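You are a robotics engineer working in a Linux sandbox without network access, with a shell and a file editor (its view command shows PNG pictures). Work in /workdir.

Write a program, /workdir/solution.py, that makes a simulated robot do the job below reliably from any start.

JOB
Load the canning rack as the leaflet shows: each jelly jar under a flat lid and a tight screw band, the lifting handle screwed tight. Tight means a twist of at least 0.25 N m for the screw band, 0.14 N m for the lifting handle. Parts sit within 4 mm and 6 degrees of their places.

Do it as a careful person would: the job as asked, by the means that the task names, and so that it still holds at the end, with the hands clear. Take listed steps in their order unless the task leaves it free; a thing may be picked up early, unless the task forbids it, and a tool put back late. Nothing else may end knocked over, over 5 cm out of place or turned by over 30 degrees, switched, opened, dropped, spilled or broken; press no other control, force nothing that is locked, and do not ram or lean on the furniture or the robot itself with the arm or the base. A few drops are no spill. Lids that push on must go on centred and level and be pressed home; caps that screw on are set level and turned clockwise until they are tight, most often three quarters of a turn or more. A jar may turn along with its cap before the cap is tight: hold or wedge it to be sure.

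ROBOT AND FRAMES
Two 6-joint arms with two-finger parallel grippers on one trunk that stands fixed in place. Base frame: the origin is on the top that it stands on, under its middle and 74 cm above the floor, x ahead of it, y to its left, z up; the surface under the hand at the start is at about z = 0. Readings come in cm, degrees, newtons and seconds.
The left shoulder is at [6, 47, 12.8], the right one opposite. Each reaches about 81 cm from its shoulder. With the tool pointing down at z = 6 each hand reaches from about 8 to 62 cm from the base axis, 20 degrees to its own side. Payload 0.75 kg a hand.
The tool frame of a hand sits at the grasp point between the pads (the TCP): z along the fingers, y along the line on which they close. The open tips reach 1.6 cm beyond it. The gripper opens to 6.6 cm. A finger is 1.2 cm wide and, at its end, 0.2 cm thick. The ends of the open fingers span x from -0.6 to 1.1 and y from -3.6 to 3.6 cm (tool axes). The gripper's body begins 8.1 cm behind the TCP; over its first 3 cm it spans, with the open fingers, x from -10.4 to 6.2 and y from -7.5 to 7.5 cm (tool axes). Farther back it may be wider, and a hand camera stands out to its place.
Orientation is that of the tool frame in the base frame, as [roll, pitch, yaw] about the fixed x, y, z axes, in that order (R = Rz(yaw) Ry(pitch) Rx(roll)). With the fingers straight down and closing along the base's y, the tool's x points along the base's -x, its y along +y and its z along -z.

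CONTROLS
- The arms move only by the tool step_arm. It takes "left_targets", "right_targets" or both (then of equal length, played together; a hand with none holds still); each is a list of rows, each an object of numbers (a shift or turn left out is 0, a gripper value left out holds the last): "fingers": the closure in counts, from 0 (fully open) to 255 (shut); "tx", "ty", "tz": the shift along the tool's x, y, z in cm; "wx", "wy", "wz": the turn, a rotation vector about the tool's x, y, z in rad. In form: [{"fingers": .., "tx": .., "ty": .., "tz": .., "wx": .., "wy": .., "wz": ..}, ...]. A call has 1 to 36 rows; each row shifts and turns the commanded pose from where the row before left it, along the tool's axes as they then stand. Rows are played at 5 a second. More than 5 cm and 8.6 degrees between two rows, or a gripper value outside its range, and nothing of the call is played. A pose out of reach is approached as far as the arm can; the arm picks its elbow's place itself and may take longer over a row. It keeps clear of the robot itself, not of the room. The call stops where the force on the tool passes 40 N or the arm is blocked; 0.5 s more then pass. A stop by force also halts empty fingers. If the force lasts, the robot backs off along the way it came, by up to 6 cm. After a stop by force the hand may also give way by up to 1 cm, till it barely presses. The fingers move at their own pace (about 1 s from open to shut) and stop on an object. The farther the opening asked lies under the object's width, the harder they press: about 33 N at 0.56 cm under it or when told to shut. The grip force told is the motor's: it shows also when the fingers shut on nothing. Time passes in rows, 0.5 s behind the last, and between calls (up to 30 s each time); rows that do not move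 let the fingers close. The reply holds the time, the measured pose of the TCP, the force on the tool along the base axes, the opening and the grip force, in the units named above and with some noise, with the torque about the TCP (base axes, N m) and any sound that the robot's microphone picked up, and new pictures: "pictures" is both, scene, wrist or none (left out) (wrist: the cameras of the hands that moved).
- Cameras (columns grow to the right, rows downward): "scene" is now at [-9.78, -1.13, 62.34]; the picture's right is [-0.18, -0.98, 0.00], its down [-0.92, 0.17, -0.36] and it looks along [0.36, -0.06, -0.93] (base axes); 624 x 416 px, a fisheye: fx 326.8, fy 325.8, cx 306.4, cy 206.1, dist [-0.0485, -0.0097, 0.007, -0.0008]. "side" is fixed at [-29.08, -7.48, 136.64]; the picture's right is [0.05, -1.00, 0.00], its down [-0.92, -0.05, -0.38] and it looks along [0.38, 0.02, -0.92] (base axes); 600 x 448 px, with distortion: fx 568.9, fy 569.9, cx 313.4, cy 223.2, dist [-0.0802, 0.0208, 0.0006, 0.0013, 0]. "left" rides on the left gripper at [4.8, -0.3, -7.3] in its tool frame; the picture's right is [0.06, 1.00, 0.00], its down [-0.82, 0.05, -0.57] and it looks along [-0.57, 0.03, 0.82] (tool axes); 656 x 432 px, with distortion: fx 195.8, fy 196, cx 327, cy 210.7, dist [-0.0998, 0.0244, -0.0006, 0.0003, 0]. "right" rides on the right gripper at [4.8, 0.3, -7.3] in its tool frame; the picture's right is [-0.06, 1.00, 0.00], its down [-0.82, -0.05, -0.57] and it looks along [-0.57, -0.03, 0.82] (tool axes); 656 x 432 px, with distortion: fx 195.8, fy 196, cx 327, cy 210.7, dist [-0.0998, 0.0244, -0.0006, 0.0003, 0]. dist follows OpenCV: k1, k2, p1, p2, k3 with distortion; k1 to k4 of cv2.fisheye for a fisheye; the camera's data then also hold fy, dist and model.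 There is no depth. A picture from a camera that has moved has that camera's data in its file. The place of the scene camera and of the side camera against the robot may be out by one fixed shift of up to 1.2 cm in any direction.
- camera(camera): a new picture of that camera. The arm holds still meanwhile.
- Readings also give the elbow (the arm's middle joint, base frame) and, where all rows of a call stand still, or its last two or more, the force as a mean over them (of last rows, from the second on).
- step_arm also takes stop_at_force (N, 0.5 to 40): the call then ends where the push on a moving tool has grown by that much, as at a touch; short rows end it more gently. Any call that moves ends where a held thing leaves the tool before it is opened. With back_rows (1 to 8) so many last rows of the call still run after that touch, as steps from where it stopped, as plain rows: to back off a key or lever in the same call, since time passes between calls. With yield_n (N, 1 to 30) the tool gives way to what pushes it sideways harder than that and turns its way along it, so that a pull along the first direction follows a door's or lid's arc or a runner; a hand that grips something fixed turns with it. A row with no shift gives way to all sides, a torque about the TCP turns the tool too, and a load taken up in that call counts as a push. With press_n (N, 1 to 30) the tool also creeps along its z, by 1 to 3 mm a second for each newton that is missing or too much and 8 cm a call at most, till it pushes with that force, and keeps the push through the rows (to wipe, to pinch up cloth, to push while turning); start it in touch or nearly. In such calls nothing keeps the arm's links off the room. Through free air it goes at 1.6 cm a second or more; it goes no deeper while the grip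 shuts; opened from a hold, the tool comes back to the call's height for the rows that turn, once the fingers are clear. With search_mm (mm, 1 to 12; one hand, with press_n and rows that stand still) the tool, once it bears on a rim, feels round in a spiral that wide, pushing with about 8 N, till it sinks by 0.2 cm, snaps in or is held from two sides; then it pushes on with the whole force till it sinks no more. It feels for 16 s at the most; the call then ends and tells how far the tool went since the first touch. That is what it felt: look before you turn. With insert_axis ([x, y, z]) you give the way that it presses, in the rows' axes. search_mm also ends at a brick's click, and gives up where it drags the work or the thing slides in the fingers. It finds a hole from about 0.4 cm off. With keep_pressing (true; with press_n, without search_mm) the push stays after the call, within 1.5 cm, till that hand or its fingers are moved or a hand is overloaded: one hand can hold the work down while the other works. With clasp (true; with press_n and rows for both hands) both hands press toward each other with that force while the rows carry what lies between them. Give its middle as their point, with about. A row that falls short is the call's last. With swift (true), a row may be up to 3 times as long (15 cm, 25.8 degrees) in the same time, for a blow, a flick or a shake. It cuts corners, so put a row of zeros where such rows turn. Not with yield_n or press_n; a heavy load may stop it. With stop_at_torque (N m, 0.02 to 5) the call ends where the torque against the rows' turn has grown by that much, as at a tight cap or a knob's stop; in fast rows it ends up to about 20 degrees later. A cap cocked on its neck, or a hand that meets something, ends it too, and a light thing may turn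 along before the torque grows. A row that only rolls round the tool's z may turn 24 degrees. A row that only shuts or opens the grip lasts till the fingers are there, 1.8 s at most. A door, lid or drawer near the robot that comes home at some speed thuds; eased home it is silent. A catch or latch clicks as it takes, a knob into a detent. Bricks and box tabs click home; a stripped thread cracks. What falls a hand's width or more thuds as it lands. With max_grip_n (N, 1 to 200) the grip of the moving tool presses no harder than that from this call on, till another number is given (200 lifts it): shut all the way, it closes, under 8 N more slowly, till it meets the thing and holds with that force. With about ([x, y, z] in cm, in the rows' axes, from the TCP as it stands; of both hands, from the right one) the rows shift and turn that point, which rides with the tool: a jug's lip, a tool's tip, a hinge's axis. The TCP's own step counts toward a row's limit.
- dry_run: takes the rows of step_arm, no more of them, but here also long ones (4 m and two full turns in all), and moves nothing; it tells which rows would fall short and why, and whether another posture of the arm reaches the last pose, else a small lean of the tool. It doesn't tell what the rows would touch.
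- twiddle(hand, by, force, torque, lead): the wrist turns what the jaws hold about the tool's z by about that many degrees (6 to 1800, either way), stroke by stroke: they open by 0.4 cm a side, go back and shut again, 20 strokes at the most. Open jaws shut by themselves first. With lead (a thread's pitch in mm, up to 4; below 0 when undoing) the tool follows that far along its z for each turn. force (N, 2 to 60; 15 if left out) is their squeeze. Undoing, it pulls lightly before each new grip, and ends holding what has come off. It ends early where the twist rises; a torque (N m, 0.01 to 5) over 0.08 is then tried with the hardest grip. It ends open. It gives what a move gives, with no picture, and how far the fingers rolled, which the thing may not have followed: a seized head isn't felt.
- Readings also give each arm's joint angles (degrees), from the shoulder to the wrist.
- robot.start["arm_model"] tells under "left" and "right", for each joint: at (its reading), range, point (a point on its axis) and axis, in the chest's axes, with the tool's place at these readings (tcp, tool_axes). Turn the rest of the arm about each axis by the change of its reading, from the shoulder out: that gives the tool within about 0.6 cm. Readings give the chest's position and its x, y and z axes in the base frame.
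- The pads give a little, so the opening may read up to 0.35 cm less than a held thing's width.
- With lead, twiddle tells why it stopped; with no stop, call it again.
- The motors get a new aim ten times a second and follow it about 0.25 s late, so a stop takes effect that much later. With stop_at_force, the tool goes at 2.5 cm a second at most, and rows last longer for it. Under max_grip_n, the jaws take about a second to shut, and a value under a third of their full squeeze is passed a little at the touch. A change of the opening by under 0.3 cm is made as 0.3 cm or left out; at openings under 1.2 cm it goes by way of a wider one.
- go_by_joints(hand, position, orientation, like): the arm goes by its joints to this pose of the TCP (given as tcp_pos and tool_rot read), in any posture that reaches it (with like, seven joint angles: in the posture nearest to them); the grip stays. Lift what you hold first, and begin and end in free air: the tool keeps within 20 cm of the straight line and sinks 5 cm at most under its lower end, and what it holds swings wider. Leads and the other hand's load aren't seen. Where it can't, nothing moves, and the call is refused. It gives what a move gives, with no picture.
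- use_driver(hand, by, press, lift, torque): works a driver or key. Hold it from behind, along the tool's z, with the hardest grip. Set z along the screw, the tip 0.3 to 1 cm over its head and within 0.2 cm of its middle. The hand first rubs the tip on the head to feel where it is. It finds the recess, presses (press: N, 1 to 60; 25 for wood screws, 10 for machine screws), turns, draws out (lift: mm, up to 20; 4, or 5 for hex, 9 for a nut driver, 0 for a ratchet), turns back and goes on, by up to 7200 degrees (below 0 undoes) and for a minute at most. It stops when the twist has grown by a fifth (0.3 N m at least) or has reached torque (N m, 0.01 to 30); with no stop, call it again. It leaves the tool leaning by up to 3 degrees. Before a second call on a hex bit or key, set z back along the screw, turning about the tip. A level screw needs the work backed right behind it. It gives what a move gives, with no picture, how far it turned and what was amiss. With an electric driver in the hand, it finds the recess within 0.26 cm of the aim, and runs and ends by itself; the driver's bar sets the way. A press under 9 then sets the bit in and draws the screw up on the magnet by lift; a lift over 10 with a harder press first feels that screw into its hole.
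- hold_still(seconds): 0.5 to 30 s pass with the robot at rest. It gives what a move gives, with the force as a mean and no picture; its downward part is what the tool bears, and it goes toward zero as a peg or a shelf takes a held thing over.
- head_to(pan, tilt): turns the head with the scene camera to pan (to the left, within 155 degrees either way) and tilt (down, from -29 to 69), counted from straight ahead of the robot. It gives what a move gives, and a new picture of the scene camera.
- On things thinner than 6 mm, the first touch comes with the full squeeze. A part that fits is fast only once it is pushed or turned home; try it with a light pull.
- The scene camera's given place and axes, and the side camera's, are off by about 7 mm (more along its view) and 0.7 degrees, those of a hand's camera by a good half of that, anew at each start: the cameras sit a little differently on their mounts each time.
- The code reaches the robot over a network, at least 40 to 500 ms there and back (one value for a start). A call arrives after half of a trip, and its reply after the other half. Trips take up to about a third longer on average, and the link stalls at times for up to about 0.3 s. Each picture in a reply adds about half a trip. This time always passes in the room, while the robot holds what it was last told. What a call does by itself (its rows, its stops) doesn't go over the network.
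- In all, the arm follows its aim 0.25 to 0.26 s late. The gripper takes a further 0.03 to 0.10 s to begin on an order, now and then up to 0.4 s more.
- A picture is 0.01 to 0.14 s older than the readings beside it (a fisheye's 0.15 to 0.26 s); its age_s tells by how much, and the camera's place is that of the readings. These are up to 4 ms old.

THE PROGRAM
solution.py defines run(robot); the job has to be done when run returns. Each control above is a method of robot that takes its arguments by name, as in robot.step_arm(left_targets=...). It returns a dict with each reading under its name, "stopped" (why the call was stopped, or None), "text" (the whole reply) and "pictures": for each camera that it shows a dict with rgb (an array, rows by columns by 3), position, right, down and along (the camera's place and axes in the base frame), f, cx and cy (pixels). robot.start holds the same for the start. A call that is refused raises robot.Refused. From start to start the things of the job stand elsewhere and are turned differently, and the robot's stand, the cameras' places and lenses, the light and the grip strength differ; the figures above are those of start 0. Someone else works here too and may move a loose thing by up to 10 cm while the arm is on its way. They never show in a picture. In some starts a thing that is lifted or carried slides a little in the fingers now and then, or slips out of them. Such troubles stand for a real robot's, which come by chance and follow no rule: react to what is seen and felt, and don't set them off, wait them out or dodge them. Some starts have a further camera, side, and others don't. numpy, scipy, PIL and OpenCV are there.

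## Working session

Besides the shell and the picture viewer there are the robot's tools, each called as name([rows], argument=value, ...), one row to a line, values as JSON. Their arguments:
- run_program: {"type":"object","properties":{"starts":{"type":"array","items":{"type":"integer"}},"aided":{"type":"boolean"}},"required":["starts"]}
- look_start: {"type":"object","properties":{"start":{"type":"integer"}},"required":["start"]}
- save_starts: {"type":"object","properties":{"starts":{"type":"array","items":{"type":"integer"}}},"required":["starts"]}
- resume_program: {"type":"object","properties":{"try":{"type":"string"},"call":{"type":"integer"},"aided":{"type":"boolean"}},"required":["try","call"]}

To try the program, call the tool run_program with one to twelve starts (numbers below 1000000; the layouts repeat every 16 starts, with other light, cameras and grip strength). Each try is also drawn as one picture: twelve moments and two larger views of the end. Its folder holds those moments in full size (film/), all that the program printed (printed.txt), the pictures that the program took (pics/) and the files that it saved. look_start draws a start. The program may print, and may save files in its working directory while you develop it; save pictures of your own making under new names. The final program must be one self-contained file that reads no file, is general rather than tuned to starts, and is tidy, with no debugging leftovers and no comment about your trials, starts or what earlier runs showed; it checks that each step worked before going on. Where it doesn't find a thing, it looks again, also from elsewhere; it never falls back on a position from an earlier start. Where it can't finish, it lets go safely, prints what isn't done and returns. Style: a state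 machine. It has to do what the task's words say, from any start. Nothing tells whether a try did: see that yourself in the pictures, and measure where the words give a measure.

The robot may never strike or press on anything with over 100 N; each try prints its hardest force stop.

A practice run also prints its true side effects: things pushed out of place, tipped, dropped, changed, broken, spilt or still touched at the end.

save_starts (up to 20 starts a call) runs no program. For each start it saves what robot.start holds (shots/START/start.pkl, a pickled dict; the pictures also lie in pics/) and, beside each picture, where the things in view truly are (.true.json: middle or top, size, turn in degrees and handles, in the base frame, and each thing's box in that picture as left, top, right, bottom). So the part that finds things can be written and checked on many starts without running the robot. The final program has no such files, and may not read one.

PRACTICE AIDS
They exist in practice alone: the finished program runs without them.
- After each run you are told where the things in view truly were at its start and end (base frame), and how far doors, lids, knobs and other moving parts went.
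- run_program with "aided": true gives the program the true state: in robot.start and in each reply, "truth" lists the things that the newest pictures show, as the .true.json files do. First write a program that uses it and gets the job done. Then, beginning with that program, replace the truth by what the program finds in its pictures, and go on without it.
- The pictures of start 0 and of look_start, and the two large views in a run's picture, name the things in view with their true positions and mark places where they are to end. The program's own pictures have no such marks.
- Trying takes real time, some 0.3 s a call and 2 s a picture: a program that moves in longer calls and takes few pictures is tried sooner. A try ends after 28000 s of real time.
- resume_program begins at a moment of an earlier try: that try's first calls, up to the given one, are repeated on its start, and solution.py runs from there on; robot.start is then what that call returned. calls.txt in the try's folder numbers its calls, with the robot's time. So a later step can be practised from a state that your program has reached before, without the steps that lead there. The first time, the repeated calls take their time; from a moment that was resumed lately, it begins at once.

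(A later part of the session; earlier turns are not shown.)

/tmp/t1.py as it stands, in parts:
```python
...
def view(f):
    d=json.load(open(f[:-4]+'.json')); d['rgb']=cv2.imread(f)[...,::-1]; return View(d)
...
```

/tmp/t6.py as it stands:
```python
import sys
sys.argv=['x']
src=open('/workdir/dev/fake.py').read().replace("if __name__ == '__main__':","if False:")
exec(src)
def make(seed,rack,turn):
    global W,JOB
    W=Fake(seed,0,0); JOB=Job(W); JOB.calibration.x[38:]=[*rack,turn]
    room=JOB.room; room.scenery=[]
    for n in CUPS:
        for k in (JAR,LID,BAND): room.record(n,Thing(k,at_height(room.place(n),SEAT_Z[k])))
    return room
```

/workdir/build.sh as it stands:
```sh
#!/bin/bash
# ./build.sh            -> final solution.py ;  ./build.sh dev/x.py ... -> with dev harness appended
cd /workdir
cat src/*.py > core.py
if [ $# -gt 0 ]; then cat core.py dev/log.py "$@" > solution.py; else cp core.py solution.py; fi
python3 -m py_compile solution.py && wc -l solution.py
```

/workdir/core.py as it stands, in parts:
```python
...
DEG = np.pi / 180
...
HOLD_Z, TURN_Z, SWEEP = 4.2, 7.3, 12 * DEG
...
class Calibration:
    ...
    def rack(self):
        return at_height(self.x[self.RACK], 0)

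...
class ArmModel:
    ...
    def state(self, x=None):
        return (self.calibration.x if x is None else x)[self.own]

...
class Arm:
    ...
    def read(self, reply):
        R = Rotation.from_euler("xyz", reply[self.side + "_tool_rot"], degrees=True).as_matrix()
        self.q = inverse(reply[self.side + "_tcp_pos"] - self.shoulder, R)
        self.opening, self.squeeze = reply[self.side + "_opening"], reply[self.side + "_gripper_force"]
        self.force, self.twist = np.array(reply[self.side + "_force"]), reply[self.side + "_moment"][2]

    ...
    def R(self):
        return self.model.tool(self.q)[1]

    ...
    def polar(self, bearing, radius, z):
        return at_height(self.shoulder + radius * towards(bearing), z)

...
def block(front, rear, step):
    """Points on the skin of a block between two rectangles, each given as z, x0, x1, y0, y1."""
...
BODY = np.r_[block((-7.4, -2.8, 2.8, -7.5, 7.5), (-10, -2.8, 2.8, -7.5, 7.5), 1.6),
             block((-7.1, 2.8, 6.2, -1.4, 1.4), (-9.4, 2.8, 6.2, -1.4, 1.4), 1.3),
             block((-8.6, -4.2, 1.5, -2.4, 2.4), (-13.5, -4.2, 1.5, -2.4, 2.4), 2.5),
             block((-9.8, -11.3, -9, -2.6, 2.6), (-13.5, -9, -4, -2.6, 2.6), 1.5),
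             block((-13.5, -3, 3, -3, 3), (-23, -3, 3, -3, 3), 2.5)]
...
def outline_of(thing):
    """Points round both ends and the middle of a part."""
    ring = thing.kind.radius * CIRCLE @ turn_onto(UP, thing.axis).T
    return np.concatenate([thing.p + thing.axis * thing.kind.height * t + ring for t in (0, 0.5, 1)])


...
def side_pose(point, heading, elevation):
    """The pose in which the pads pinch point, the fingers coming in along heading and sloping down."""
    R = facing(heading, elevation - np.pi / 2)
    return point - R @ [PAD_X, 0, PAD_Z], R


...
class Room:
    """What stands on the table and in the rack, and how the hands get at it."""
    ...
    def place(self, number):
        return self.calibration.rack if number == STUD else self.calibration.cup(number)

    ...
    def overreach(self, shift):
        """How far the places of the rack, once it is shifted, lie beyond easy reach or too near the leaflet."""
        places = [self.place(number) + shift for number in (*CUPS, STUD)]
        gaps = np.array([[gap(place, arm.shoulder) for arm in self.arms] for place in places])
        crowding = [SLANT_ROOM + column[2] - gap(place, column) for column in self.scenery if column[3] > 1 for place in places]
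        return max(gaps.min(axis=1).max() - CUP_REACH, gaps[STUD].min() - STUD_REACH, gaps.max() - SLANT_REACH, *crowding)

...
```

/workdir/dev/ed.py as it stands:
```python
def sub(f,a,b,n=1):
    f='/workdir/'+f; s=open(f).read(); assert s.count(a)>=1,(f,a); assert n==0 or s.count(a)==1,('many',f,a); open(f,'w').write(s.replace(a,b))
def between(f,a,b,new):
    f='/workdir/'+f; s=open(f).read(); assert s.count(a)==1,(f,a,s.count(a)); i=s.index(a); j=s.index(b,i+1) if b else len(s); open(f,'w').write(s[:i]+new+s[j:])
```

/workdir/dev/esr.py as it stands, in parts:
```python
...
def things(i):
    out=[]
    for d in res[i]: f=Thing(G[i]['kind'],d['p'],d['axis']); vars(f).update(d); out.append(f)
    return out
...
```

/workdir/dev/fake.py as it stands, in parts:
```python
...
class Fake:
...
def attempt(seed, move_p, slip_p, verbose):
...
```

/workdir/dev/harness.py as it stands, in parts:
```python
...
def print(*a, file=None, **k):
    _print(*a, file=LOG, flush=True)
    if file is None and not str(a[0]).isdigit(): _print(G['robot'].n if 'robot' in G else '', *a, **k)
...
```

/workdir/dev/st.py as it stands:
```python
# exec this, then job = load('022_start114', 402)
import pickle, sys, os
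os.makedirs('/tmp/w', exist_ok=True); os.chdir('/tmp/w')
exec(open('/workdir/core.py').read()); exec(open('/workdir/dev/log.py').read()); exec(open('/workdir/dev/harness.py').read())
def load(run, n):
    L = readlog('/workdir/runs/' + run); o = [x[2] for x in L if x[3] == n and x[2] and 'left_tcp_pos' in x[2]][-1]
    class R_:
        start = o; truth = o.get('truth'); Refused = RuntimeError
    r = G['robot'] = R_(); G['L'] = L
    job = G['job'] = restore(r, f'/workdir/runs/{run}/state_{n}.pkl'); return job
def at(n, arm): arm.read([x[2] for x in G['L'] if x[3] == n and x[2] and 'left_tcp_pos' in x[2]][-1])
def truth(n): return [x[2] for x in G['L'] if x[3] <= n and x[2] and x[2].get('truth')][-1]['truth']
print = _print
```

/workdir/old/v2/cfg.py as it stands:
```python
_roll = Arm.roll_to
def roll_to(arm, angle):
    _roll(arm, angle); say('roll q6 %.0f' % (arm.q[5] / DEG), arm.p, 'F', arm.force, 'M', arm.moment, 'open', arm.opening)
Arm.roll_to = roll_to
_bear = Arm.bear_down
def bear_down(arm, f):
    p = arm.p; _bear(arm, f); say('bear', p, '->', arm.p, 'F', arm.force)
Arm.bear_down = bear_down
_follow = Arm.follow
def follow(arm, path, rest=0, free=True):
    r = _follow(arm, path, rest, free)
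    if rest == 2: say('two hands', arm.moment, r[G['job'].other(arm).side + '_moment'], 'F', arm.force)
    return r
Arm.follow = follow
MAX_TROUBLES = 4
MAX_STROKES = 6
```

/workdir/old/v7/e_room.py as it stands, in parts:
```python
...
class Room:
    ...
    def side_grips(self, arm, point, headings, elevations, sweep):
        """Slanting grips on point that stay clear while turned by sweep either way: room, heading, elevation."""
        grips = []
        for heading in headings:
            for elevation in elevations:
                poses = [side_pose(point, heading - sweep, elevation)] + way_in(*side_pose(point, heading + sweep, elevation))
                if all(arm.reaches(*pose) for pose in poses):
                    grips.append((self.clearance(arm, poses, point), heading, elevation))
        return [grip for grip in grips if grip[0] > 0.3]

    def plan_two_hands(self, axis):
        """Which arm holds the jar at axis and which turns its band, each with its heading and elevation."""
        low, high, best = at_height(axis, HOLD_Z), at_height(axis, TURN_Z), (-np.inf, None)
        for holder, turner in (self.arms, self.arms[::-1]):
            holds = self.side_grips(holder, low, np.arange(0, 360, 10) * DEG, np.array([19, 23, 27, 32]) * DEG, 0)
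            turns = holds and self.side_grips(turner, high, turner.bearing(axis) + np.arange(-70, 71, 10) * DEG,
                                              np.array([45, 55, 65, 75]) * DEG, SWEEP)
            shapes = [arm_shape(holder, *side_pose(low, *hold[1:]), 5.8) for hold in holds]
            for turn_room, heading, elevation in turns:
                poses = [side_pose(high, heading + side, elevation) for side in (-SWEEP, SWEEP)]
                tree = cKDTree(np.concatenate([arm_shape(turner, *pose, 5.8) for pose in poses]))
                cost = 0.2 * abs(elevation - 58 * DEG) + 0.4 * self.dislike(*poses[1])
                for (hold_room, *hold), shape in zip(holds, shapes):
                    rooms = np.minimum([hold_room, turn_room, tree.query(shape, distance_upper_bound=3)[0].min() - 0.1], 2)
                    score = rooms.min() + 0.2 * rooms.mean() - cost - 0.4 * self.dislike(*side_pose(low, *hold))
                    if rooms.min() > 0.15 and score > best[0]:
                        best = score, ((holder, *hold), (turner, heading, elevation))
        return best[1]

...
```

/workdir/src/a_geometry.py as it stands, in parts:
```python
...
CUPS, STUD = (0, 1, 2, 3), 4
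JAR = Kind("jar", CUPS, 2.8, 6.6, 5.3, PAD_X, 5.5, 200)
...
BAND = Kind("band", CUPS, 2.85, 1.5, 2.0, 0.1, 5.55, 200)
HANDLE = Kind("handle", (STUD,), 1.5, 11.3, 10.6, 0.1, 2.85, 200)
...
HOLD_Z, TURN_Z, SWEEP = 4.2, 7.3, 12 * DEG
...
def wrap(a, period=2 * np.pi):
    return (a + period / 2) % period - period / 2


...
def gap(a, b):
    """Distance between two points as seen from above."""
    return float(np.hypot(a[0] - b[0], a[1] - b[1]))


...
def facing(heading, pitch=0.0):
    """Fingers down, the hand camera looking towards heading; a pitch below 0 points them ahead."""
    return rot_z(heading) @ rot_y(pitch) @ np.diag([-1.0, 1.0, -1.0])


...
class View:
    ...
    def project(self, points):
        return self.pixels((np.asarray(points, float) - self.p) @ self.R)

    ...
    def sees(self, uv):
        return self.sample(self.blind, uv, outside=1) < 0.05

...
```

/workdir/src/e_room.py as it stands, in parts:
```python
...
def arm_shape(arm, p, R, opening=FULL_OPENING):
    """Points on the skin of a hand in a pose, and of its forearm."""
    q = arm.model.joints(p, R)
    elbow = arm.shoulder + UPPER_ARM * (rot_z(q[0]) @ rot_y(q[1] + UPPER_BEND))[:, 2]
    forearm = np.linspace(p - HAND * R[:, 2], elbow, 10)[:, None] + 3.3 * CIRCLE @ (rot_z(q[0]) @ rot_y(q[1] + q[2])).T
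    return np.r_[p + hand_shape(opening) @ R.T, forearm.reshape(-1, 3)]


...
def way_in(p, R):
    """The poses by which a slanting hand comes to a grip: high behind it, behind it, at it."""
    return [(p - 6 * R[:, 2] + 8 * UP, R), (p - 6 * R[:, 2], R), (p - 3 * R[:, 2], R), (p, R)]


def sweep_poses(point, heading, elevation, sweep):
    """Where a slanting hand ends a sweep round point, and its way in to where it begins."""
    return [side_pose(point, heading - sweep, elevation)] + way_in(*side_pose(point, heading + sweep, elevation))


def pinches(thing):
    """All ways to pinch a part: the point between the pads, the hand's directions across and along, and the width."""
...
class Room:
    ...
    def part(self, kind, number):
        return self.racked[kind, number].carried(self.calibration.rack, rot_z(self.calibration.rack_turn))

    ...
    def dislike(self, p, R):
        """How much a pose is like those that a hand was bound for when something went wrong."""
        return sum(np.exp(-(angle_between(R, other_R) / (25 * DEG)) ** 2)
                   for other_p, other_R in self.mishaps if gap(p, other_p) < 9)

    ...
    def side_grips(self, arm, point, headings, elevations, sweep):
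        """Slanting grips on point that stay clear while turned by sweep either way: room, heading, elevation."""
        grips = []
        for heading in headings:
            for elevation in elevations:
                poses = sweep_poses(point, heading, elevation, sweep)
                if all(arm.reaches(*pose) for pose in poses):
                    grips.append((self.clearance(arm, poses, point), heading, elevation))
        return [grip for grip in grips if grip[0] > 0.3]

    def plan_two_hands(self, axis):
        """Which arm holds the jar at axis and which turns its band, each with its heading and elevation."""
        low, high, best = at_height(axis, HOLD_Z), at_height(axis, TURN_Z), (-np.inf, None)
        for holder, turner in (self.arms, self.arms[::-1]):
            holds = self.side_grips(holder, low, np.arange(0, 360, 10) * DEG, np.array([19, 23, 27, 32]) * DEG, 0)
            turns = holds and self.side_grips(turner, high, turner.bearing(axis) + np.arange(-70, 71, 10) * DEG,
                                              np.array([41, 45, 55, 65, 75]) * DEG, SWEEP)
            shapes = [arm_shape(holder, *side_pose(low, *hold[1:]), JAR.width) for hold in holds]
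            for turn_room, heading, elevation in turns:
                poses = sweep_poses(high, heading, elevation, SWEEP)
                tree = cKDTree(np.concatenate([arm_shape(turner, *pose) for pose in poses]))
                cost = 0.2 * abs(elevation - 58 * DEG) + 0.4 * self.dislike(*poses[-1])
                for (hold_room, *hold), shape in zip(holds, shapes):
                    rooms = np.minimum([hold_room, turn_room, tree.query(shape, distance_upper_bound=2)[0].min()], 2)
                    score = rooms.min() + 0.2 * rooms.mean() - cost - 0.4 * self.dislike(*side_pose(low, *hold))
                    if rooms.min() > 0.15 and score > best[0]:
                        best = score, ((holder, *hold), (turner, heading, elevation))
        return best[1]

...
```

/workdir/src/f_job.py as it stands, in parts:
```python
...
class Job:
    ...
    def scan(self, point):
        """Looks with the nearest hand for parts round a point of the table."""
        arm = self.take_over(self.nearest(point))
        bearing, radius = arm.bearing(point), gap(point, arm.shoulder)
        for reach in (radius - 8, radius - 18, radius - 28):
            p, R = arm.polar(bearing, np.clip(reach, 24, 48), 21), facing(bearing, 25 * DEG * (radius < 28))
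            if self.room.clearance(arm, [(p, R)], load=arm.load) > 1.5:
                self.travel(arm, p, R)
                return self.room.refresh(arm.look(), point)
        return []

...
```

```bash
cd /workdir; cat > /tmp/t15.py <<'E'
exec(open('/workdir/core.py').read())
F=np.r_[block((1.6, -0.28, 0.82, 0, 0.25), (-2.4, -1.6, 1.75, 0.3, 2.0), 0.12), block((-2.4, -1.6, 1.75, 0.3, 2.0), (-4.5, -2.5, 2.5, 0.4, 2.8), 0.25),block((-4.5, -2.5, 2.5, 0.4, 2.8), (-7.4, -2.2, 2.2, 0.4, 2.7), 0.3)]
def shape(o,p,R):
    f=F+[0,o/2,0]; return p+np.r_[f,f*[1,-1,1],BODY]@R.T
print('rows: hold elev / turn elev; columns: true heading difference from opposite')
D=[0,10,20,30,40,50,60,70,80,90,100,110,120,130]
for o in (5.55,6.6):
  print('opening',o,' '.join('%4d'%d for d in D))
  for eh in (19,23,27,32):
    t=cKDTree(shape(5.5,*side_pose(np.array([0,0,HOLD_Z]),0,eh*DEG)))
    for et in (45,55,65,75):
        print('   %d/%d    '%(eh,et),' '.join('%4.2f'%t.query(shape(o,*side_pose(np.array([0,0,TURN_Z]),(180+d)*DEG,et*DEG)),distance_upper_bound=2)[0].min() for d in D))
E
time python3 /tmp/t15.py
```

```text
rows: hold elev / turn elev; columns: true heading difference from opposite
opening 5.55    0   10   20   30   40   50   60   70   80   90  100  110  120  130
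   19/45     1.22 0.90 0.60 0.44 0.41 0.37 0.31 0.21 0.06 0.03 0.11 0.11 0.11 0.08
   19/55     1.27 0.96 0.68 0.46 0.45 0.46 0.47 0.41 0.32 0.42 0.26 0.20 0.31 0.33
   19/65     1.18 0.88 0.70 0.51 0.48 0.53 0.59 0.62 0.27 0.43 0.51 0.36 0.29 0.40
   19/75     1.12 0.81 0.63 0.57 0.50 0.59 0.67 0.52 0.63 0.47 0.30 0.30 0.37 0.27
   23/45     1.12 0.77 0.44 0.31 0.25 0.18 0.10 0.03 0.02 0.04 0.04 0.06 0.08 0.17
   23/55     1.09 0.77 0.52 0.33 0.30 0.27 0.21 0.11 0.03 0.13 0.41 0.28 0.10 0.07
   23/65     1.02 0.69 0.52 0.36 0.34 0.36 0.36 0.32 0.30 0.28 0.39 0.41 0.37 0.14
   23/75     0.96 0.63 0.48 0.42 0.38 0.43 0.49 0.19 0.47 0.06 0.44 0.11 0.35 0.30
   27/45     1.00 0.63 0.29 0.18 0.10 0.01 0.06 0.03 0.04 0.03 0.03 0.03 0.07 0.08
   27/55     0.91 0.57 0.36 0.20 0.15 0.07 0.06 0.05 0.04 0.06 0.07 0.11 0.14 0.09
   27/65     0.84 0.49 0.36 0.23 0.20 0.18 0.11 0.04 0.06 0.40 0.32 0.09 0.17 0.18
   27/75     0.79 0.44 0.35 0.27 0.25 0.26 0.18 0.25 0.41 0.43 0.28 0.21 0.20 0.47
   32/45     0.76 0.39 0.11 0.05 0.03 0.03 0.03 0.03 0.03 0.02 0.04 0.06 0.08 0.07
   32/55     0.68 0.32 0.17 0.06 0.03 0.02 0.02 0.03 0.02 0.04 0.05 0.06 0.06 0.07
   32/65     0.62 0.26 0.20 0.09 0.03 0.03 0.03 0.03 0.03 0.10 0.05 0.09 0.10 0.05
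   32/75     0.45 0.22 0.20 0.12 0.07 0.05 0.04 0.05 0.20 0.29 0.13 0.06 0.23 0.13
opening 6.6    0   10   20   30   40   50   60   70   80   90  100  110  120  130
   19/45     1.22 0.85 0.49 0.14 0.08 0.07 0.06 0.03 0.03 0.03 0.10 0.11 0.21 0.14
   19/55     1.27 0.90 0.56 0.23 0.08 0.10 0.09 0.06 0.05 0.32 0.26 0.20 0.31 0.20
   19/65     1.18 0.82 0.48 0.24 0.09 0.15 0.20 0.27 0.27 0.43 0.51 0.36 0.29 0.31
   19/75     1.12 0.75 0.41 0.22 0.10 0.20 0.33 0.49 0.63 0.47 0.30 0.30 0.37 0.27
   23/45     1.12 0.71 0.32 0.02 0.02 0.02 0.02 0.03 0.02 0.01 0.05 0.07 0.12 0.14
   23/55     1.09 0.70 0.33 0.04 0.03 0.03 0.04 0.05 0.04 0.05 0.21 0.10 0.07 0.07
   23/65     1.02 0.62 0.25 0.06 0.01 0.04 0.06 0.02 0.15 0.28 0.39 0.21 0.17 0.13
   23/75     0.96 0.56 0.19 0.05 0.02 0.03 0.12 0.18 0.47 0.06 0.44 0.11 0.12 0.18
   27/45     1.00 0.57 0.16 0.01 0.01 0.03 0.02 0.03 0.03 0.02 0.03 0.04 0.09 0.11
   27/55     0.91 0.49 0.11 0.02 0.03 0.02 0.03 0.02 0.04 0.04 0.06 0.14 0.24 0.09
   27/65     0.84 0.42 0.05 0.02 0.01 0.02 0.03 0.02 0.06 0.24 0.12 0.18 0.30 0.09
   27/75     0.79 0.37 0.04 0.02 0.03 0.02 0.03 0.02 0.35 0.43 0.17 0.15 0.28 0.06
   32/45     0.76 0.29 0.01 0.02 0.02 0.01 0.03 0.02 0.03 0.03 0.04 0.07 0.07 0.06
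   32/55     0.68 0.21 0.03 0.02 0.02 0.03 0.03 0.03 0.02 0.03 0.04 0.08 0.07 0.06
   32/65     0.62 0.15 0.03 0.03 0.00 0.02 0.03 0.03 0.03 0.04 0.08 0.23 0.08 0.05
   32/75     0.45 0.12 0.03 0.01 0.02 0.02 0.02 0.04 0.06 0.08 0.16 0.18 0.12 0.03
real	0m3.872s
user	0m3.998s
sys	0m0.055s
```

```bash
cd /workdir; cat > /tmp/e3.py <<'E'
exec(open('/workdir/dev/ed.py').read())
sub('src/e_room.py','''                poses = sweep_poses(high, heading, elevation, SWEEP)
                tree = cKDTree(np.concatenate([arm_shape(turner, *pose) for pose in poses]))
                cost = 0.2 * abs(elevation - 58 * DEG) + 0.4 * self.dislike(*poses[-1])
                for (hold_room, *hold), shape in zip(holds, shapes):
                    rooms = np.minimum([hold_room, turn_room, tree.query(shape, distance_upper_bound=2)[0].min()], 2)
                    score = rooms.min() + 0.2 * rooms.mean() - cost - 0.4 * self.dislike(*side_pose(low, *hold))
                    if rooms.min() > 0.15 and score > best[0]:
''','''                poses = [side_pose(high, heading + side, elevation) for side in (-SWEEP, SWEEP)]
                tree = cKDTree(np.concatenate([arm_shape(turner, *pose, 5.8) for pose in poses]))
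                cost = 0.2 * abs(elevation - 58 * DEG) + 0.4 * self.dislike(*poses[1])
                for (hold_room, *hold), shape in zip(holds, shapes):
                    askew = abs(wrap(heading - hold[0] - np.pi))
                    rooms = np.minimum([hold_room, turn_room, tree.query(shape, distance_upper_bound=2)[0].min() - 0.1], 2)
                    score = rooms.min() + 0.2 * (rooms.mean() - askew) - cost - 0.4 * self.dislike(*side_pose(low, *hold))
                    if rooms.min() > 0.15 and askew < 55 * DEG and score > best[0]:
''')
sub('src/e_room.py','''                poses = sweep_poses(point, heading, elevation, sweep)
''','''                poses = [side_pose(point, heading - sweep, elevation)] + way_in(*side_pose(point, heading + sweep, elevation))
''')
sub('src/e_room.py','''def sweep_poses(point, heading, elevation, sweep):
    """Where a slanting hand ends a sweep round point, and its way in to where it begins."""
    return [side_pose(point, heading - sweep, elevation)] + way_in(*side_pose(point, heading + sweep, elevation))


''','')
sub('src/e_room.py','''*side_pose(low, *hold[1:]), JAR.width) for hold in holds]''','''*side_pose(low, *hold[1:]), 5.8) for hold in holds]''')
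E
python3 /tmp/e3.py; ./build.sh; cat > /tmp/t16.py <<'E'
import sys
ns=[int(x) for x in sys.argv[1:]]
exec(open('/tmp/t6.py').read())
for n in ns:
  for trial in range(2):
    w=Fake(n,0,0); rng=np.random.default_rng(n); room=make(n,w.rack[:2]+trial*rng.normal(0,0.6,2),w.turn); room.scenery=w.scenery; room.things=[t for t in w.things if t.kind is HANDLE]; s=''
    for k in CUPS:
        p=room.plan_two_hands(room.part(BAND,k).p)
        s+=' | '+('NONE           ' if p is None else '%s %3d/%d %3d e%d'%(p[0][0].side[0],round(p[0][1]/DEG),round(p[0][2]/DEG),round(wrap(p[1][1]-p[0][1]-np.pi)/DEG),round(p[1][2]/DEG)))
    print('%2d'%n,s,'handle %.0f'%gap(room.things[0].middle,w.rack),flush=True)
E
python3 /tmp/t16.py 0 1 2 3 4 5 6 7 > /tmp/o1.txt & python3 /tmp/t16.py 8 9 10 11 12 13 14 15 > /tmp/o2.txt; wait; cat /tmp/o1.txt /tmp/o2.txt
```

```text
2278 solution.py
 0  | l 280/19   2 e55 | l 260/19   1 e55 | r 100/19  -1 e55 | r 120/19  -2 e55 handle 18
 0  | l 280/19   2 e55 | l 260/19   0 e55 | r  90/19  -1 e55 | r 120/19  -2 e55 handle 18
 1  | l 240/19   2 e45 | l 260/19  -1 e55 | r 100/19   1 e55 | r  80/19   0 e55 handle 24
 1  | l 240/19   2 e45 | l 260/19  -1 e45 | r 100/19   2 e55 | r  80/19   0 e55 handle 24
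 2  | l 280/19   5 e55 | l 260/19   4 e55 | r  80/19  -1 e55 | r 110/19  -3 e55 handle 28
 2  | l 280/19   5 e55 | l 260/19   4 e55 | r  80/19  -1 e55 | r 110/19  -3 e55 handle 28
 3  | l 250/19   3 e55 | l 270/19   0 e55 | r  40/19   3 e55 | r  90/19   2 e55 handle 33
 3  | l 280/19   1 e55 | l 270/19  -2 e55 | r  40/19   3 e55 | r  90/19   2 e55 handle 33
 4  | l 280/19   2 e55 | l 260/19   0 e55 | r 100/23   1 e55 | r 110/19  -2 e45 handle 45
 4  | l 280/19   2 e55 | l 260/19   1 e55 | r 100/23   1 e55 | r 110/19  -2 e45 handle 45
 5  | l 270/19  -1 e45 | l 270/19  -4 e55 | r  50/19   1 e55 | r  90/19   2 e55 handle 40
 5  | l 260/19  -1 e55 | l 270/19  -4 e55 | r  50/19   0 e55 | r  90/19   1 e55 handle 40
 6  | l 260/19   3 e45 | l 320/19 -49 e55 | r  50/19  -4 e55 | r  90/19  -5 e65 handle 19
 6  | l 270/19  -7 e45 | l 260/23   1 e55 | r  50/19  -3 e55 | r  80/19  -4 e55 handle 19
 7  | l 280/19   2 e55 | l 260/19   1 e55 | r 100/19  -1 e55 | r  80/19  -2 e55 handle 26
 7  | l 280/19   2 e55 | l 260/19   1 e55 | r 100/19  -1 e55 | r  80/19  -2 e55 handle 26
 8  | l 250/19  -4 e55 | l 260/19   4 e55 | r  60/19   4 e55 | r  90/19   3 e55 handle 41
 8  | l 250/19  -3 e55 | l 260/19   4 e55 | r  90/19   2 e55 | r 110/19   2 e55 handle 41
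 9  | l 250/19  -2 e55 | l 260/19  -5 e55 | r 100/19   2 e55 | r  80/19   3 e55 handle 35
 9  | l 250/19  -2 e55 | l 260/19  -5 e55 | r 100/19   2 e55 | r  80/19   2 e55 handle 35
10  | l 260/19  -6 e45 | l 260/19   1 e55 | r  60/19  -2 e55 | r  80/19  -3 e55 handle 18
10  | l 260/19   4 e45 | l 260/19   2 e55 | r  60/19  -3 e55 | r  90/19  -4 e55 handle 18
11  | l 280/19   0 e55 | l 260/19  -1 e55 | r 100/19  -3 e55 | r 110/19  -5 e65 handle 13
11  | l 280/19   0 e55 | l 260/19  -1 e55 | r 100/19  -2 e55 | r 110/19  -4 e55 handle 13
12  | l 280/19   0 e55 | l 260/19   0 e55 | r 100/19   4 e55 | r  80/19   2 e55 handle 30
12  | l 280/19   0 e55 | l 260/19   0 e55 | r 100/19   4 e55 | r  80/19   2 e55 handle 30
13  | l 290/19   0 e55 | l 270/19  -2 e55 | r 110/23  -1 e55 | r  90/19  -3 e55 handle 31
13  | l 290/19  -2 e55 | l 270/19  -4 e55 | r 110/23  -1 e55 | r  90/19  -3 e55 handle 31
14  | l 280/19   1 e55 | l 260/19  -1 e55 | r 100/19   1 e55 | r  80/19   0 e55 handle 33
14  | l 280/19   1 e55 | l 260/19  -1 e55 | r 100/19   1 e55 | r  80/19   0 e55 handle 33
15  | l 270/19   4 e55 | l 260/19   2 e55 | r 100/19   1 e55 | r  80/23   0 e55 handle 30
15  | l 270/19   5 e55 | l 260/19   3 e55 | r 100/19   0 e55 | r  80/23  -1 e55 handle 30
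```

```bash
cd /workdir; cat > /tmp/t17.py <<'E'
exec(open('/tmp/t6.py').read())
w=Fake(2005,0,0); print([(t.p,t.middle,t.axis) for t in w.things if t.kind is HANDLE], w.rack, [t for t in w.T if t['name']=='leaflet'])
for n in range(16):
    w=Fake(n,0,0); t=[t for t in w.things if t.kind is HANDLE][0]; print(n,t.middle, 'leaflet gap %.1f'%min(gap(t.middle,c)-c[2] for c in w.scenery if c[3]>1))
E
python3 /tmp/t17.py
```

```text
[(array([ 9.24, 61.81,  1.5 ]), array([14.37, 59.45,  1.5 ]), array([ 0.91, -0.42,  0.  ]))] [31.52  9.24  0.  ] [{'name': 'leaflet', 'centre': [53.3, 13.2, 13.3], 'size': [42.0, 19.3, 26.5], 'yaw': -81.0, 'tilt': 0, 'foot_top_z': [0.0, 26.5], 'box': [196, 170, 553, 421]}]
0 [12.   5.2  1.5] leaflet gap 37.0
1 [16.9 26.5  1.5] leaflet gap 39.4
2 [43.3 17.4  1.5] leaflet gap 18.6
3 [14.2 30.5  1.5] leaflet gap 40.3
4 [17.9 31.5  1.5] leaflet gap 45.9
5 [26.6 50.7  1.5] leaflet gap 21.9
6 [21.4 25.2  1.5] leaflet gap 25.0
7 [30.5 26.   1.5] leaflet gap 22.4
8 [36.8 50.3  1.5] leaflet gap 21.8
9 [43.5 41.6  1.5] leaflet gap 13.2
10 [13.9  9.7  1.5] leaflet gap 36.9
11 [15.2 -2.8  1.5] leaflet gap 32.0
12 [25.2 20.6  1.5] leaflet gap 20.6
13 [34.8 25.5  1.5] leaflet gap 24.7
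14 [ 3.1 19.9  1.5] leaflet gap 49.6
15 [34.5 34.1  1.5] leaflet gap 16.4
```

```bash
cd /workdir; cat > /tmp/t18.py <<'E'
exec(open('/tmp/t6.py').read())
_r=Room.refresh
N=[0]
def refresh(room,view,centre):
    r=_r(room,view,centre); t=[t for t in W.things if t.kind is HANDLE][0]
    if JOB.state.__name__=='search':
        print('scan',centre,'cam',view.p,'sees',view.sees(view.project([t.middle])),view.sees(view.project(outline_of(t))).mean(),[(g.kind.name,g.middle) for g in room.guesses if g.kind is HANDLE],file=sys.stderr); N[0]+=1
        if N[0]>14: raise SystemExit
    return r
Room.refresh=refresh
attempt(2005,0,0,False)
E
python3 /tmp/t18.py; grep -n "def sees" -A8 src/*.py
```

```text
src/a_geometry.py:254:    def sees(self, uv):
src/a_geometry.py-255-        return self.sample(self.blind, uv, outside=1) < 0.05
src/a_geometry.py-256-
src/a_geometry.py-257-    def in_sight(self, points):
src/a_geometry.py-258-        """Which points are in the picture and not behind one of its screens, upright cylinders (x, y, radius, top)."""
src/a_geometry.py-259-        clear, rays = self.sees(self.project(points)), self.p - points
src/a_geometry.py-260-        for x, y, radius, top in self.screens:
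src/a_geometry.py-261-            offset = [x, y] - points[..., :2]
src/a_geometry.py-262-            nearest = (offset * rays[..., :2]).sum(axis=-1) / ((rays[..., :2] ** 2).sum(axis=-1) + 1e-9)scan [2. 0. 0.] cam [  3.71 -22.73  28.31] sees [ True] 1.0 []
scan [21.  0.  0.] cam [ 16.9  -12.1   28.33] sees [ True] 1.0 []
scan [40.  0.  0.] cam [ 31.16 -11.83  28.33] sees [False] 0.0 []
scan [56.  0.  0.] cam [ 37.35 -17.21  28.33] sees [False] 0.0 []
scan [ 2. 20.  0.] cam [ 2.34 24.5  29.68] sees [False] 0.0 []
scan [21. 20.  0.] cam [15.07 30.02 28.36] sees [False] 0.0 []
scan [40. 20.  0.] cam [29.81 27.68 28.36] sees [False] 0.0 []
scan [56. 20.  0.] cam [27.03 35.28 28.36] sees [False] 0.0 []
scan [21. 40.  0.] cam [26.54 37.05 29.68] sees [ True] 0.6666666666666666 []
scan [40. 40.  0.] cam [27.45 42.25 28.36] sees [False] 0.0 []
scan [56. 40.  0.] cam [33.42 42.83 28.36] sees [False] 0.0 []
scan [40. 60.  0.] cam [28.21 55.14 28.36] sees [False] 0.16666666666666666 []
scan [56. 60.  0.] cam [43.74 56.47 28.36] sees [False] 0.0 []
scan [  2. -20.   0.] cam [  2.43 -24.5   29.66] sees [False] 0.0 []
scan [ 21. -20.   0.] cam [ 15.14 -30.07  28.33] sees [False] 0.2222222222222222 []
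```

```bash
cd /workdir; cat > /tmp/e4.py <<'E'
exec(open('/workdir/dev/ed.py').read())
sub('src/f_job.py','''        bearing, radius = arm.bearing(point), gap(point, arm.shoulder)
        for reach in (radius - 8, radius - 18, radius - 28):
            p, R = arm.polar(bearing, np.clip(reach, 24, 48), 21), facing(bearing, 25 * DEG * (radius < 28))
''','''        radius = gap(point, arm.shoulder)
        for bearing, reach in product(arm.bearing(point) * np.array([1, 0.6, 0.3]), radius - np.array([8, 18, 28])):
            p, R = arm.polar(bearing, np.clip(reach, 24, 48), 21), facing(bearing, 25 * DEG * (radius < 28))
''')
E
python3 /tmp/e4.py; ./build.sh; python3 dev/fake.py 2005 2006 > /tmp/o1.txt & python3 dev/fake.py 6 7 > /tmp/o2.txt; python3 dev/fake.py 2011 2012 >> /tmp/o2.txt; wait; cat /tmp/o1.txt /tmp/o2.txt; cat dev/cfg.py
```

```text
2278 solution.py
2005 L5 OK calls 964 rows 4580 cpu 18 {'relay': 4, 'survey': 3, 'search': 1, 'recover': 0, 'examine': 1, 'fetch_anyhow': 1, 'draw_rack': 1} [30.52  9.24]
6 L6 OK calls 939 rows 4559 cpu 17 {'relay': 5, 'survey': 2, 'search': 0, 'recover': 0, 'examine': 1, 'fetch_anyhow': 1, 'draw_rack': 0} [31.4  8.5]
       1 HIT tighten_band 2 ('arms', array([26.9, 12.7,  8.4]))
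       1 HIT tighten_band 1 ('arms', array([26.9, 12.7,  8.4]))
2011 L11 OK calls 896 rows 4388 cpu 15 {'relay': 3, 'survey': 2, 'search': 0, 'recover': 0, 'examine': 1, 'fetch_anyhow': 1, 'draw_rack': 0} [26.97  0.91]
STOP_AT = lambda job: job.troubles > 14
```

```bash
cd /workdir; cat > /tmp/t19.py <<'E'
exec(open('/workdir/dev/st.py').read())
import glob,re
for d in sorted(glob.glob('/workdir/runs/024_*')+glob.glob('/workdir/runs/025_*')):
    ns=[int(l.split()[0]) for l in open(d+'/verbose.txt') if re.match(r'\d+ t=\d+ fetch',l)]
    job=load(d.split('/')[-1],ns[0]); room=job.room
    places=[room.place(n) for n in (*CUPS,STUD)]
    print(d[-3:],int(d[-3:])%16,'over %.1f'%room.overreach(0),'leaflet %.1f'%min([gap(p,c)-c[2] for c in room.scenery if c[3]>1 for p in places] or [99]))
E
python3 /tmp/t19.py; ./build.sh dev/harness.py dev/cfg.py
```

```text
200 8 over -4.3 leaflet 12.8
201 9 over -3.9 leaflet 20.6
202 10 over -1.6 leaflet 14.6
203 11 over -0.9 leaflet 14.2
204 12 over -5.3 leaflet 16.6
205 13 over -0.4 leaflet 18.0
206 14 over 0.2 leaflet 16.1
207 15 over -0.9 leaflet 14.9
208 0 over -0.5 leaflet 16.7
209 1 over -0.4 leaflet 13.2
210 2 over -2.1 leaflet 13.9
211 3 over -0.0 leaflet 13.5
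202 10 over -1.6 leaflet 14.6
205 13 over -0.3 leaflet 18.0
212 4 over -1.7 leaflet 15.1
213 5 over -4.3 leaflet 13.6
214 6 over -2.4 leaflet 11.6
215 7 over -0.4 leaflet 13.8
216 8 over -4.5 leaflet 13.4
217 9 over -3.9 leaflet 19.9
2410 solution.py
```

run_program(starts=[301,303,205,212,214,215], aided=true)

```text
start 301: the program ran to its end; ended at 1543 s after 927 calls; force stops 0; side effects: none; picture: runs/027_start301/film.png
truly, at the start (base frame, cm): canning rack middle [29.4, -5.5, 1.7], turned -83.0 degrees; homemade jelly jar middle [10.3, -5.4, 3.3], turned 93.0 degrees; flat lid middle [24.9, -21.7, 1.7], turned -87.0 degrees; homemade jelly jar middle [32.2, 37.5, 3.3], turned -166.0 degrees; flat lid middle [25.3, -29.7, 1.7], turned -87.0 degrees; homemade jelly jar middle [37.1, 14.0, 3.3], turned 46.0 degrees; flat lid middle [25.7, -37.7, 1.7], turned -87.0 degrees; homemade jelly jar middle [10.4, 21.8, 3.3], turned -104.0 degrees; flat lid middle [26.0, -45.7, 1.7], turned -87.0 degrees; screw band middle [37.4, -38.3, 0.7], turned -13.0 degrees; screw band middle [2.7, -30.5, 0.7], turned 86.0 degrees; screw band middle [39.1, -23.6, 0.7], turned 159.0 degrees; screw band middle [7.3, -20.7, 0.7], turned -71.0 degrees; lifting handle middle [34.8, 25.5, 1.5], turned 123.0 degrees; lid board middle [25.5, -33.7, 0.7], turned -87.0 degrees; leaflet middle [62.5, -14.7, 13.3], turned -82.0 degrees
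truly, at the end (base frame, cm): canning rack middle [29.4, -5.7, 1.7], turned -83.0 degrees; homemade jelly jar middle [25.4, -10.8, 4.0], turned 145.0 degrees; flat lid middle [25.4, -10.8, 7.3], turned -6.0 degrees; homemade jelly jar middle [34.5, -9.7, 4.0], turned 81.0 degrees; flat lid middle [33.4, -0.7, 7.3], turned -139.0 degrees; homemade jelly jar middle [24.2, -1.8, 4.0], turned 174.0 degrees; flat lid middle [24.2, -1.8, 7.3], turned -28.0 degrees; homemade jelly jar middle [33.3, -0.7, 4.0], turned -23.0 degrees; flat lid middle [34.4, -9.8, 7.3], turned -106.0 degrees; screw band middle [25.4, -10.8, 7.0], turned 43.0 degrees; screw band middle [34.5, -9.7, 7.0], turned 74.0 degrees; screw band middle [24.2, -1.8, 7.0], turned -157.0 degrees; screw band middle [33.3, -0.7, 7.0], turned -89.0 degrees; lifting handle middle [29.4, -5.7, 7.7], turned -173.0 degrees; lid board middle [25.5, -33.7, 0.7], turned -87.0 degrees
927 The rack is loaded. Twists felt, in N m: band 0.49, band 0.61, band 0.39, band 0.50, handle 0.29.
927 END calls 927 time 1543.0 troubles 0

start 303: the program ran to its end; ended at 1887 s after 1004 calls; force stops 0; side effects: none; picture: runs/027_start303/film.png
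truly, at the start (base frame, cm): canning rack middle [28.8, 5.0, 1.7], turned -90.0 degrees; homemade jelly jar middle [10.7, 1.9, 3.3], turned -19.0 degrees; flat lid middle [30.8, -12.7, 1.7], turned -91.0 degrees; homemade jelly jar middle [38.7, 22.2, 3.3], turned -56.0 degrees; flat lid middle [30.6, -20.7, 1.7], turned -91.0 degrees; homemade jelly jar middle [19.4, 21.1, 3.3], turned 4.0 degrees; flat lid middle [30.5, -28.7, 1.7], turned -91.0 degrees; homemade jelly jar middle [14.5, 30.0, 3.3], turned 67.0 degrees; flat lid middle [30.3, -36.7, 1.7], turned -91.0 degrees; screw band middle [6.9, -16.5, 0.7], turned 104.0 degrees; screw band middle [39.8, -11.9, 0.7], turned -132.0 degrees; screw band middle [9.6, -28.3, 0.7], turned 100.0 degrees; screw band middle [21.3, -38.8, 0.7], turned 32.0 degrees; lifting handle middle [34.5, 34.1, 1.5], turned 125.0 degrees; lid board middle [30.6, -24.7, 0.7], turned -91.0 degrees; leaflet middle [57.3, 5.7, 13.3], turned -96.0 degrees
truly, at the end (base frame, cm): canning rack middle [28.7, 5.1, 1.7], turned -90.0 degrees; homemade jelly jar middle [33.3, 9.6, 4.0], turned 70.0 degrees; flat lid middle [24.2, 0.7, 7.3], turned -5.0 degrees; homemade jelly jar middle [24.2, 0.6, 4.0], turned -165.0 degrees; flat lid middle [33.3, 0.6, 7.3], turned 70.0 degrees; homemade jelly jar middle [24.1, 9.8, 4.0], turned 94.0 degrees; flat lid middle [24.1, 9.8, 7.3], turned 59.0 degrees; homemade jelly jar middle [33.3, 0.6, 4.0], turned 27.0 degrees; flat lid middle [33.3, 9.5, 7.3], turned 94.0 degrees; screw band middle [33.3, 0.6, 7.0], turned 103.0 degrees; screw band middle [24.2, 0.6, 7.0], turned 136.0 degrees; screw band middle [24.1, 9.8, 7.0], turned 133.0 degrees; screw band middle [33.3, 9.6, 7.0], turned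 81.0 degrees; lifting handle middle [28.7, 5.1, 7.7], turned 19.0 degrees; lid board middle [30.6, -24.7, 0.7], turned -91.0 degrees
1004 The rack is loaded. Twists felt, in N m: band 0.43, band 0.55, band 0.44, band 0.42, handle 0.28.
1004 END calls 1004 time 1886.7 troubles 0

start 205: the program ran to its end; ended at 1587 s after 973 calls; force stops 0; side effects: none; picture: runs/027_start205/film.png
truly, at the start (base frame, cm): canning rack middle [29.4, -5.5, 1.7], turned -83.0 degrees; homemade jelly jar middle [10.3, -5.4, 3.3], turned 93.0 degrees; flat lid middle [24.9, -21.7, 1.7], turned -87.0 degrees; homemade jelly jar middle [32.2, 37.5, 3.3], turned -166.0 degrees; flat lid middle [25.3, -29.7, 1.7], turned -87.0 degrees; homemade jelly jar middle [37.1, 14.0, 3.3], turned 46.0 degrees; flat lid middle [25.7, -37.7, 1.7], turned -87.0 degrees; homemade jelly jar middle [10.4, 21.8, 3.3], turned -104.0 degrees; flat lid middle [26.0, -45.7, 1.7], turned -87.0 degrees; screw band middle [37.4, -38.3, 0.7], turned -13.0 degrees; screw band middle [2.7, -30.5, 0.7], turned 86.0 degrees; screw band middle [39.1, -23.6, 0.7], turned 159.0 degrees; screw band middle [7.3, -20.7, 0.7], turned -71.0 degrees; lifting handle middle [34.8, 25.5, 1.5], turned 123.0 degrees; lid board middle [25.5, -33.7, 0.7], turned -87.0 degrees; leaflet middle [62.5, -14.7, 13.3], turned -82.0 degrees
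truly, at the end (base frame, cm): canning rack middle [29.5, -5.4, 1.7], turned -83.0 degrees; homemade jelly jar middle [25.4, -10.5, 4.0], turned 153.0 degrees; flat lid middle [25.4, -10.5, 7.3], turned 33.0 degrees; homemade jelly jar middle [33.4, -0.3, 4.0], turned -120.0 degrees; flat lid middle [33.4, -0.4, 7.3], turned -134.0 degrees; homemade jelly jar middle [24.3, -1.4, 4.0], turned 171.0 degrees; flat lid middle [24.3, -1.4, 7.3], turned -33.0 degrees; homemade jelly jar middle [34.6, -9.4, 4.0], turned 158.0 degrees; flat lid middle [34.6, -9.4, 7.3], turned -113.0 degrees; screw band middle [24.3, -1.4, 7.0], turned 45.0 degrees; screw band middle [25.4, -10.5, 7.0], turned 34.0 degrees; screw band middle [33.4, -0.3, 7.0], turned 149.0 degrees; screw band middle [34.6, -9.4, 7.0], turned -93.0 degrees; lifting handle middle [29.5, -5.4, 7.7], turned -148.0 degrees; lid board middle [25.5, -33.7, 0.7], turned -87.0 degrees
973 The rack is loaded. Twists felt, in N m: band 0.52, band 0.39, band 0.38, band 0.43, handle 0.27.
973 END calls 973 time 1587.3 troubles 0

start 212: the program ran to its end; ended at 1831 s after 1170 calls; force stops 0; side effects: none; picture: runs/027_start212/film.png
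truly, at the start (base frame, cm): canning rack middle [34.2, -10.3, 1.7], turned 90.0 degrees; homemade jelly jar middle [25.3, 15.4, 3.3], turned 119.0 degrees; flat lid middle [29.6, -25.5, 1.7], turned -88.0 degrees; homemade jelly jar middle [12.0, 14.6, 3.3], turned -106.0 degrees; flat lid middle [29.9, -33.5, 1.7], turned -88.0 degrees; homemade jelly jar middle [36.3, 8.2, 3.3], turned -175.0 degrees; flat lid middle [30.2, -41.4, 1.7], turned -88.0 degrees; homemade jelly jar middle [44.7, 18.9, 3.3], turned 107.0 degrees; flat lid middle [30.5, -49.4, 1.7], turned -88.0 degrees; screw band middle [21.1, -32.5, 0.7], turned -118.0 degrees; screw band middle [19.8, -42.2, 0.7], turned 122.0 degrees; screw band middle [16.0, -58.0, 0.7], turned -10.0 degrees; screw band middle [47.7, -50.7, 0.7], turned -126.0 degrees; lifting handle middle [17.9, 31.5, 1.5], turned -32.0 degrees; lid board middle [30.0, -37.5, 0.7], turned -88.0 degrees
truly, at the end (base frame, cm): canning rack middle [34.0, -10.3, 1.7], turned 89.0 degrees; homemade jelly jar middle [38.6, -15.1, 4.0], turned -40.0 degrees; flat lid middle [29.5, -5.8, 7.3], turned -60.0 degrees; homemade jelly jar middle [38.6, -5.9, 4.0], turned 84.0 degrees; flat lid middle [38.7, -5.9, 7.3], turned 126.0 degrees; homemade jelly jar middle [29.5, -5.8, 4.0], turned 14.0 degrees; flat lid middle [29.3, -14.9, 7.3], turned 63.0 degrees; homemade jelly jar middle [29.3, -15.0, 4.0], turned 153.0 degrees; flat lid middle [38.6, -15.1, 7.3], turned -112.0 degrees; screw band middle [29.5, -5.8, 7.0], turned -95.0 degrees; screw band middle [38.6, -15.1, 7.0], turned 157.0 degrees; screw band middle [29.3, -15.0, 7.0], turned 141.0 degrees; screw band middle [38.6, -5.9, 7.0], turned -62.0 degrees; lifting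 handle middle [34.0, -10.3, 7.7], turned 178.0 degrees; lid board middle [30.0, -37.4, 0.7], turned -88.0 degrees; leaflet middle [63.1, -17.2, 13.3], turned -96.0 degrees
545       ! 545 None {'right hand out of reach, approached as far as the arm can': "row 3 (row 3: the arm would meet the robot's body; short by 0.7 cm and 0.0 degrees)"}
545 fetch: the right hand was stopped: out of reach
680       ! 680 None {'right hand out of reach, approached as far as the arm can': "row 7 (row 7: the arm would meet the robot's body; short by 0.4 cm and 0.0 degrees)"}
680 fetch: the right hand was stopped: out of reach
1170 The rack is loaded. Twists felt, in N m: band 0.57, band 0.39, band 0.52, band 0.61, handle 0.29.
1170 END calls 1170 time 1831.0 troubles 2

start 214: the program ran to its end; ended at 2029 s after 1079 calls; force stops 0; side effects: none; picture: runs/027_start214/film.png
truly, at the start (base frame, cm): canning rack middle [31.4, 8.5, 1.7], turned 90.0 degrees; homemade jelly jar middle [10.3, 9.3, 3.3], turned -176.0 degrees; flat lid middle [30.9, -8.7, 1.7], turned -93.0 degrees; homemade jelly jar middle [16.6, 34.5, 3.3], turned 76.0 degrees; flat lid middle [30.5, -16.7, 1.7], turned -93.0 degrees; homemade jelly jar middle [22.4, 49.3, 3.3], turned -176.0 degrees; flat lid middle [30.1, -24.7, 1.7], turned -93.0 degrees; homemade jelly jar middle [34.6, 38.2, 3.3], turned 22.0 degrees; flat lid middle [29.8, -32.7, 1.7], turned -93.0 degrees; screw band middle [46.4, -14.5, 0.7], turned -48.0 degrees; screw band middle [7.2, -16.6, 0.7], turned -3.0 degrees; screw band middle [10.5, -1.5, 0.7], turned -163.0 degrees; screw band middle [9.3, -28.9, 0.7], turned 116.0 degrees; lifting handle middle [21.4, 25.2, 1.5], turned -33.0 degrees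; leaflet middle [56.7, 14.5, 13.3], turned -88.0 degrees; lid board middle [30.3, -20.7, 0.7], turned -93.0 degrees
truly, at the end (base frame, cm): canning rack middle [31.5, 8.5, 1.7], turned 90.0 degrees; homemade jelly jar middle [36.1, 13.2, 4.0], turned -98.0 degrees; flat lid middle [36.0, 4.0, 7.3], turned 43.0 degrees; homemade jelly jar middle [26.9, 13.1, 4.0], turned -158.0 degrees; flat lid middle [27.0, 4.1, 7.3], turned 28.0 degrees; homemade jelly jar middle [26.9, 4.1, 4.0], turned -39.0 degrees; flat lid middle [26.9, 13.0, 7.3], turned 56.0 degrees; homemade jelly jar middle [36.1, 4.0, 4.0], turned 99.0 degrees; flat lid middle [36.1, 13.1, 7.3], turned 79.0 degrees; screw band middle [36.1, 4.0, 7.0], turned 169.0 degrees; screw band middle [26.9, 13.1, 7.0], turned 29.0 degrees; screw band middle [26.9, 4.1, 7.0], turned -110.0 degrees; screw band middle [36.1, 13.2, 7.0], turned 152.0 degrees; lifting handle middle [31.5, 8.5, 7.7], turned 53.0 degrees; lid board middle [30.3, -20.7, 0.7], turned -93.0 degrees; leaflet middle [56.7, 14.5, 13.3], turned -88.0 degrees
1079 The rack is loaded. Twists felt, in N m: band 0.39, band 0.48, band 0.42, band 0.42, handle 0.30.
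1079 END calls 1079 time 2028.8 troubles 0

start 215: the program ran to its end; ended at 1873 s after 980 calls; force stops 0; side effects: none; picture: runs/027_start215/film.png
truly, at the start (base frame, cm): canning rack middle [28.8, 0.0, 1.7], turned -90.0 degrees; homemade jelly jar middle [23.5, 18.5, 3.3], turned 86.0 degrees; flat lid middle [30.6, -19.2, 1.7], turned -89.0 degrees; homemade jelly jar middle [29.0, 42.2, 3.3], turned -153.0 degrees; flat lid middle [30.8, -27.2, 1.7], turned -89.0 degrees; homemade jelly jar middle [39.4, 18.2, 3.3], turned -94.0 degrees; flat lid middle [30.9, -35.2, 1.7], turned -89.0 degrees; homemade jelly jar middle [51.5, 23.6, 3.3], turned -120.0 degrees; flat lid middle [31.0, -43.2, 1.7], turned -89.0 degrees; screw band middle [21.3, -17.6, 0.7], turned -85.0 degrees; screw band middle [19.2, -25.8, 0.7], turned 82.0 degrees; screw band middle [6.0, -28.0, 0.7], turned 103.0 degrees; screw band middle [4.6, -11.8, 0.7], turned 123.0 degrees; lifting handle middle [30.5, 26.0, 1.5], turned 164.0 degrees; lid board middle [30.8, -31.2, 0.7], turned -89.0 degrees; leaflet middle [58.8, -10.9, 13.3], turned -80.0 degrees
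truly, at the end (base frame, cm): canning rack middle [28.9, -0.1, 1.7], turned -91.0 degrees; homemade jelly jar middle [33.4, 4.5, 4.0], turned -149.0 degrees; flat lid middle [33.5, -4.8, 7.3], turned 108.0 degrees; homemade jelly jar middle [24.2, 4.6, 4.0], turned -148.0 degrees; flat lid middle [24.2, 4.6, 7.3], turned 47.0 degrees; homemade jelly jar middle [33.5, -4.8, 4.0], turned 135.0 degrees; flat lid middle [24.3, -4.5, 7.3], turned 54.0 degrees; homemade jelly jar middle [24.3, -4.5, 4.0], turned 30.0 degrees; flat lid middle [33.4, 4.4, 7.3], turned -30.0 degrees; screw band middle [24.3, -4.5, 7.0], turned -58.0 degrees; screw band middle [33.4, 4.5, 7.0], turned 27.0 degrees; screw band middle [33.5, -4.8, 7.0], turned 73.0 degrees; screw band middle [24.2, 4.6, 7.0], turned -116.0 degrees; lifting handle middle [28.9, -0.1, 7.7], turned 160.0 degrees; lid board middle [30.8, -31.2, 0.7], turned -89.0 degrees; leaflet middle [58.8, -10.9, 13.3], turned -80.0 degrees
980 The rack is loaded. Twists felt, in N m: band 0.44, band 0.44, band 0.73, band 0.59, handle 0.31.
980 END calls 980 time 1872.9 troubles 0
```

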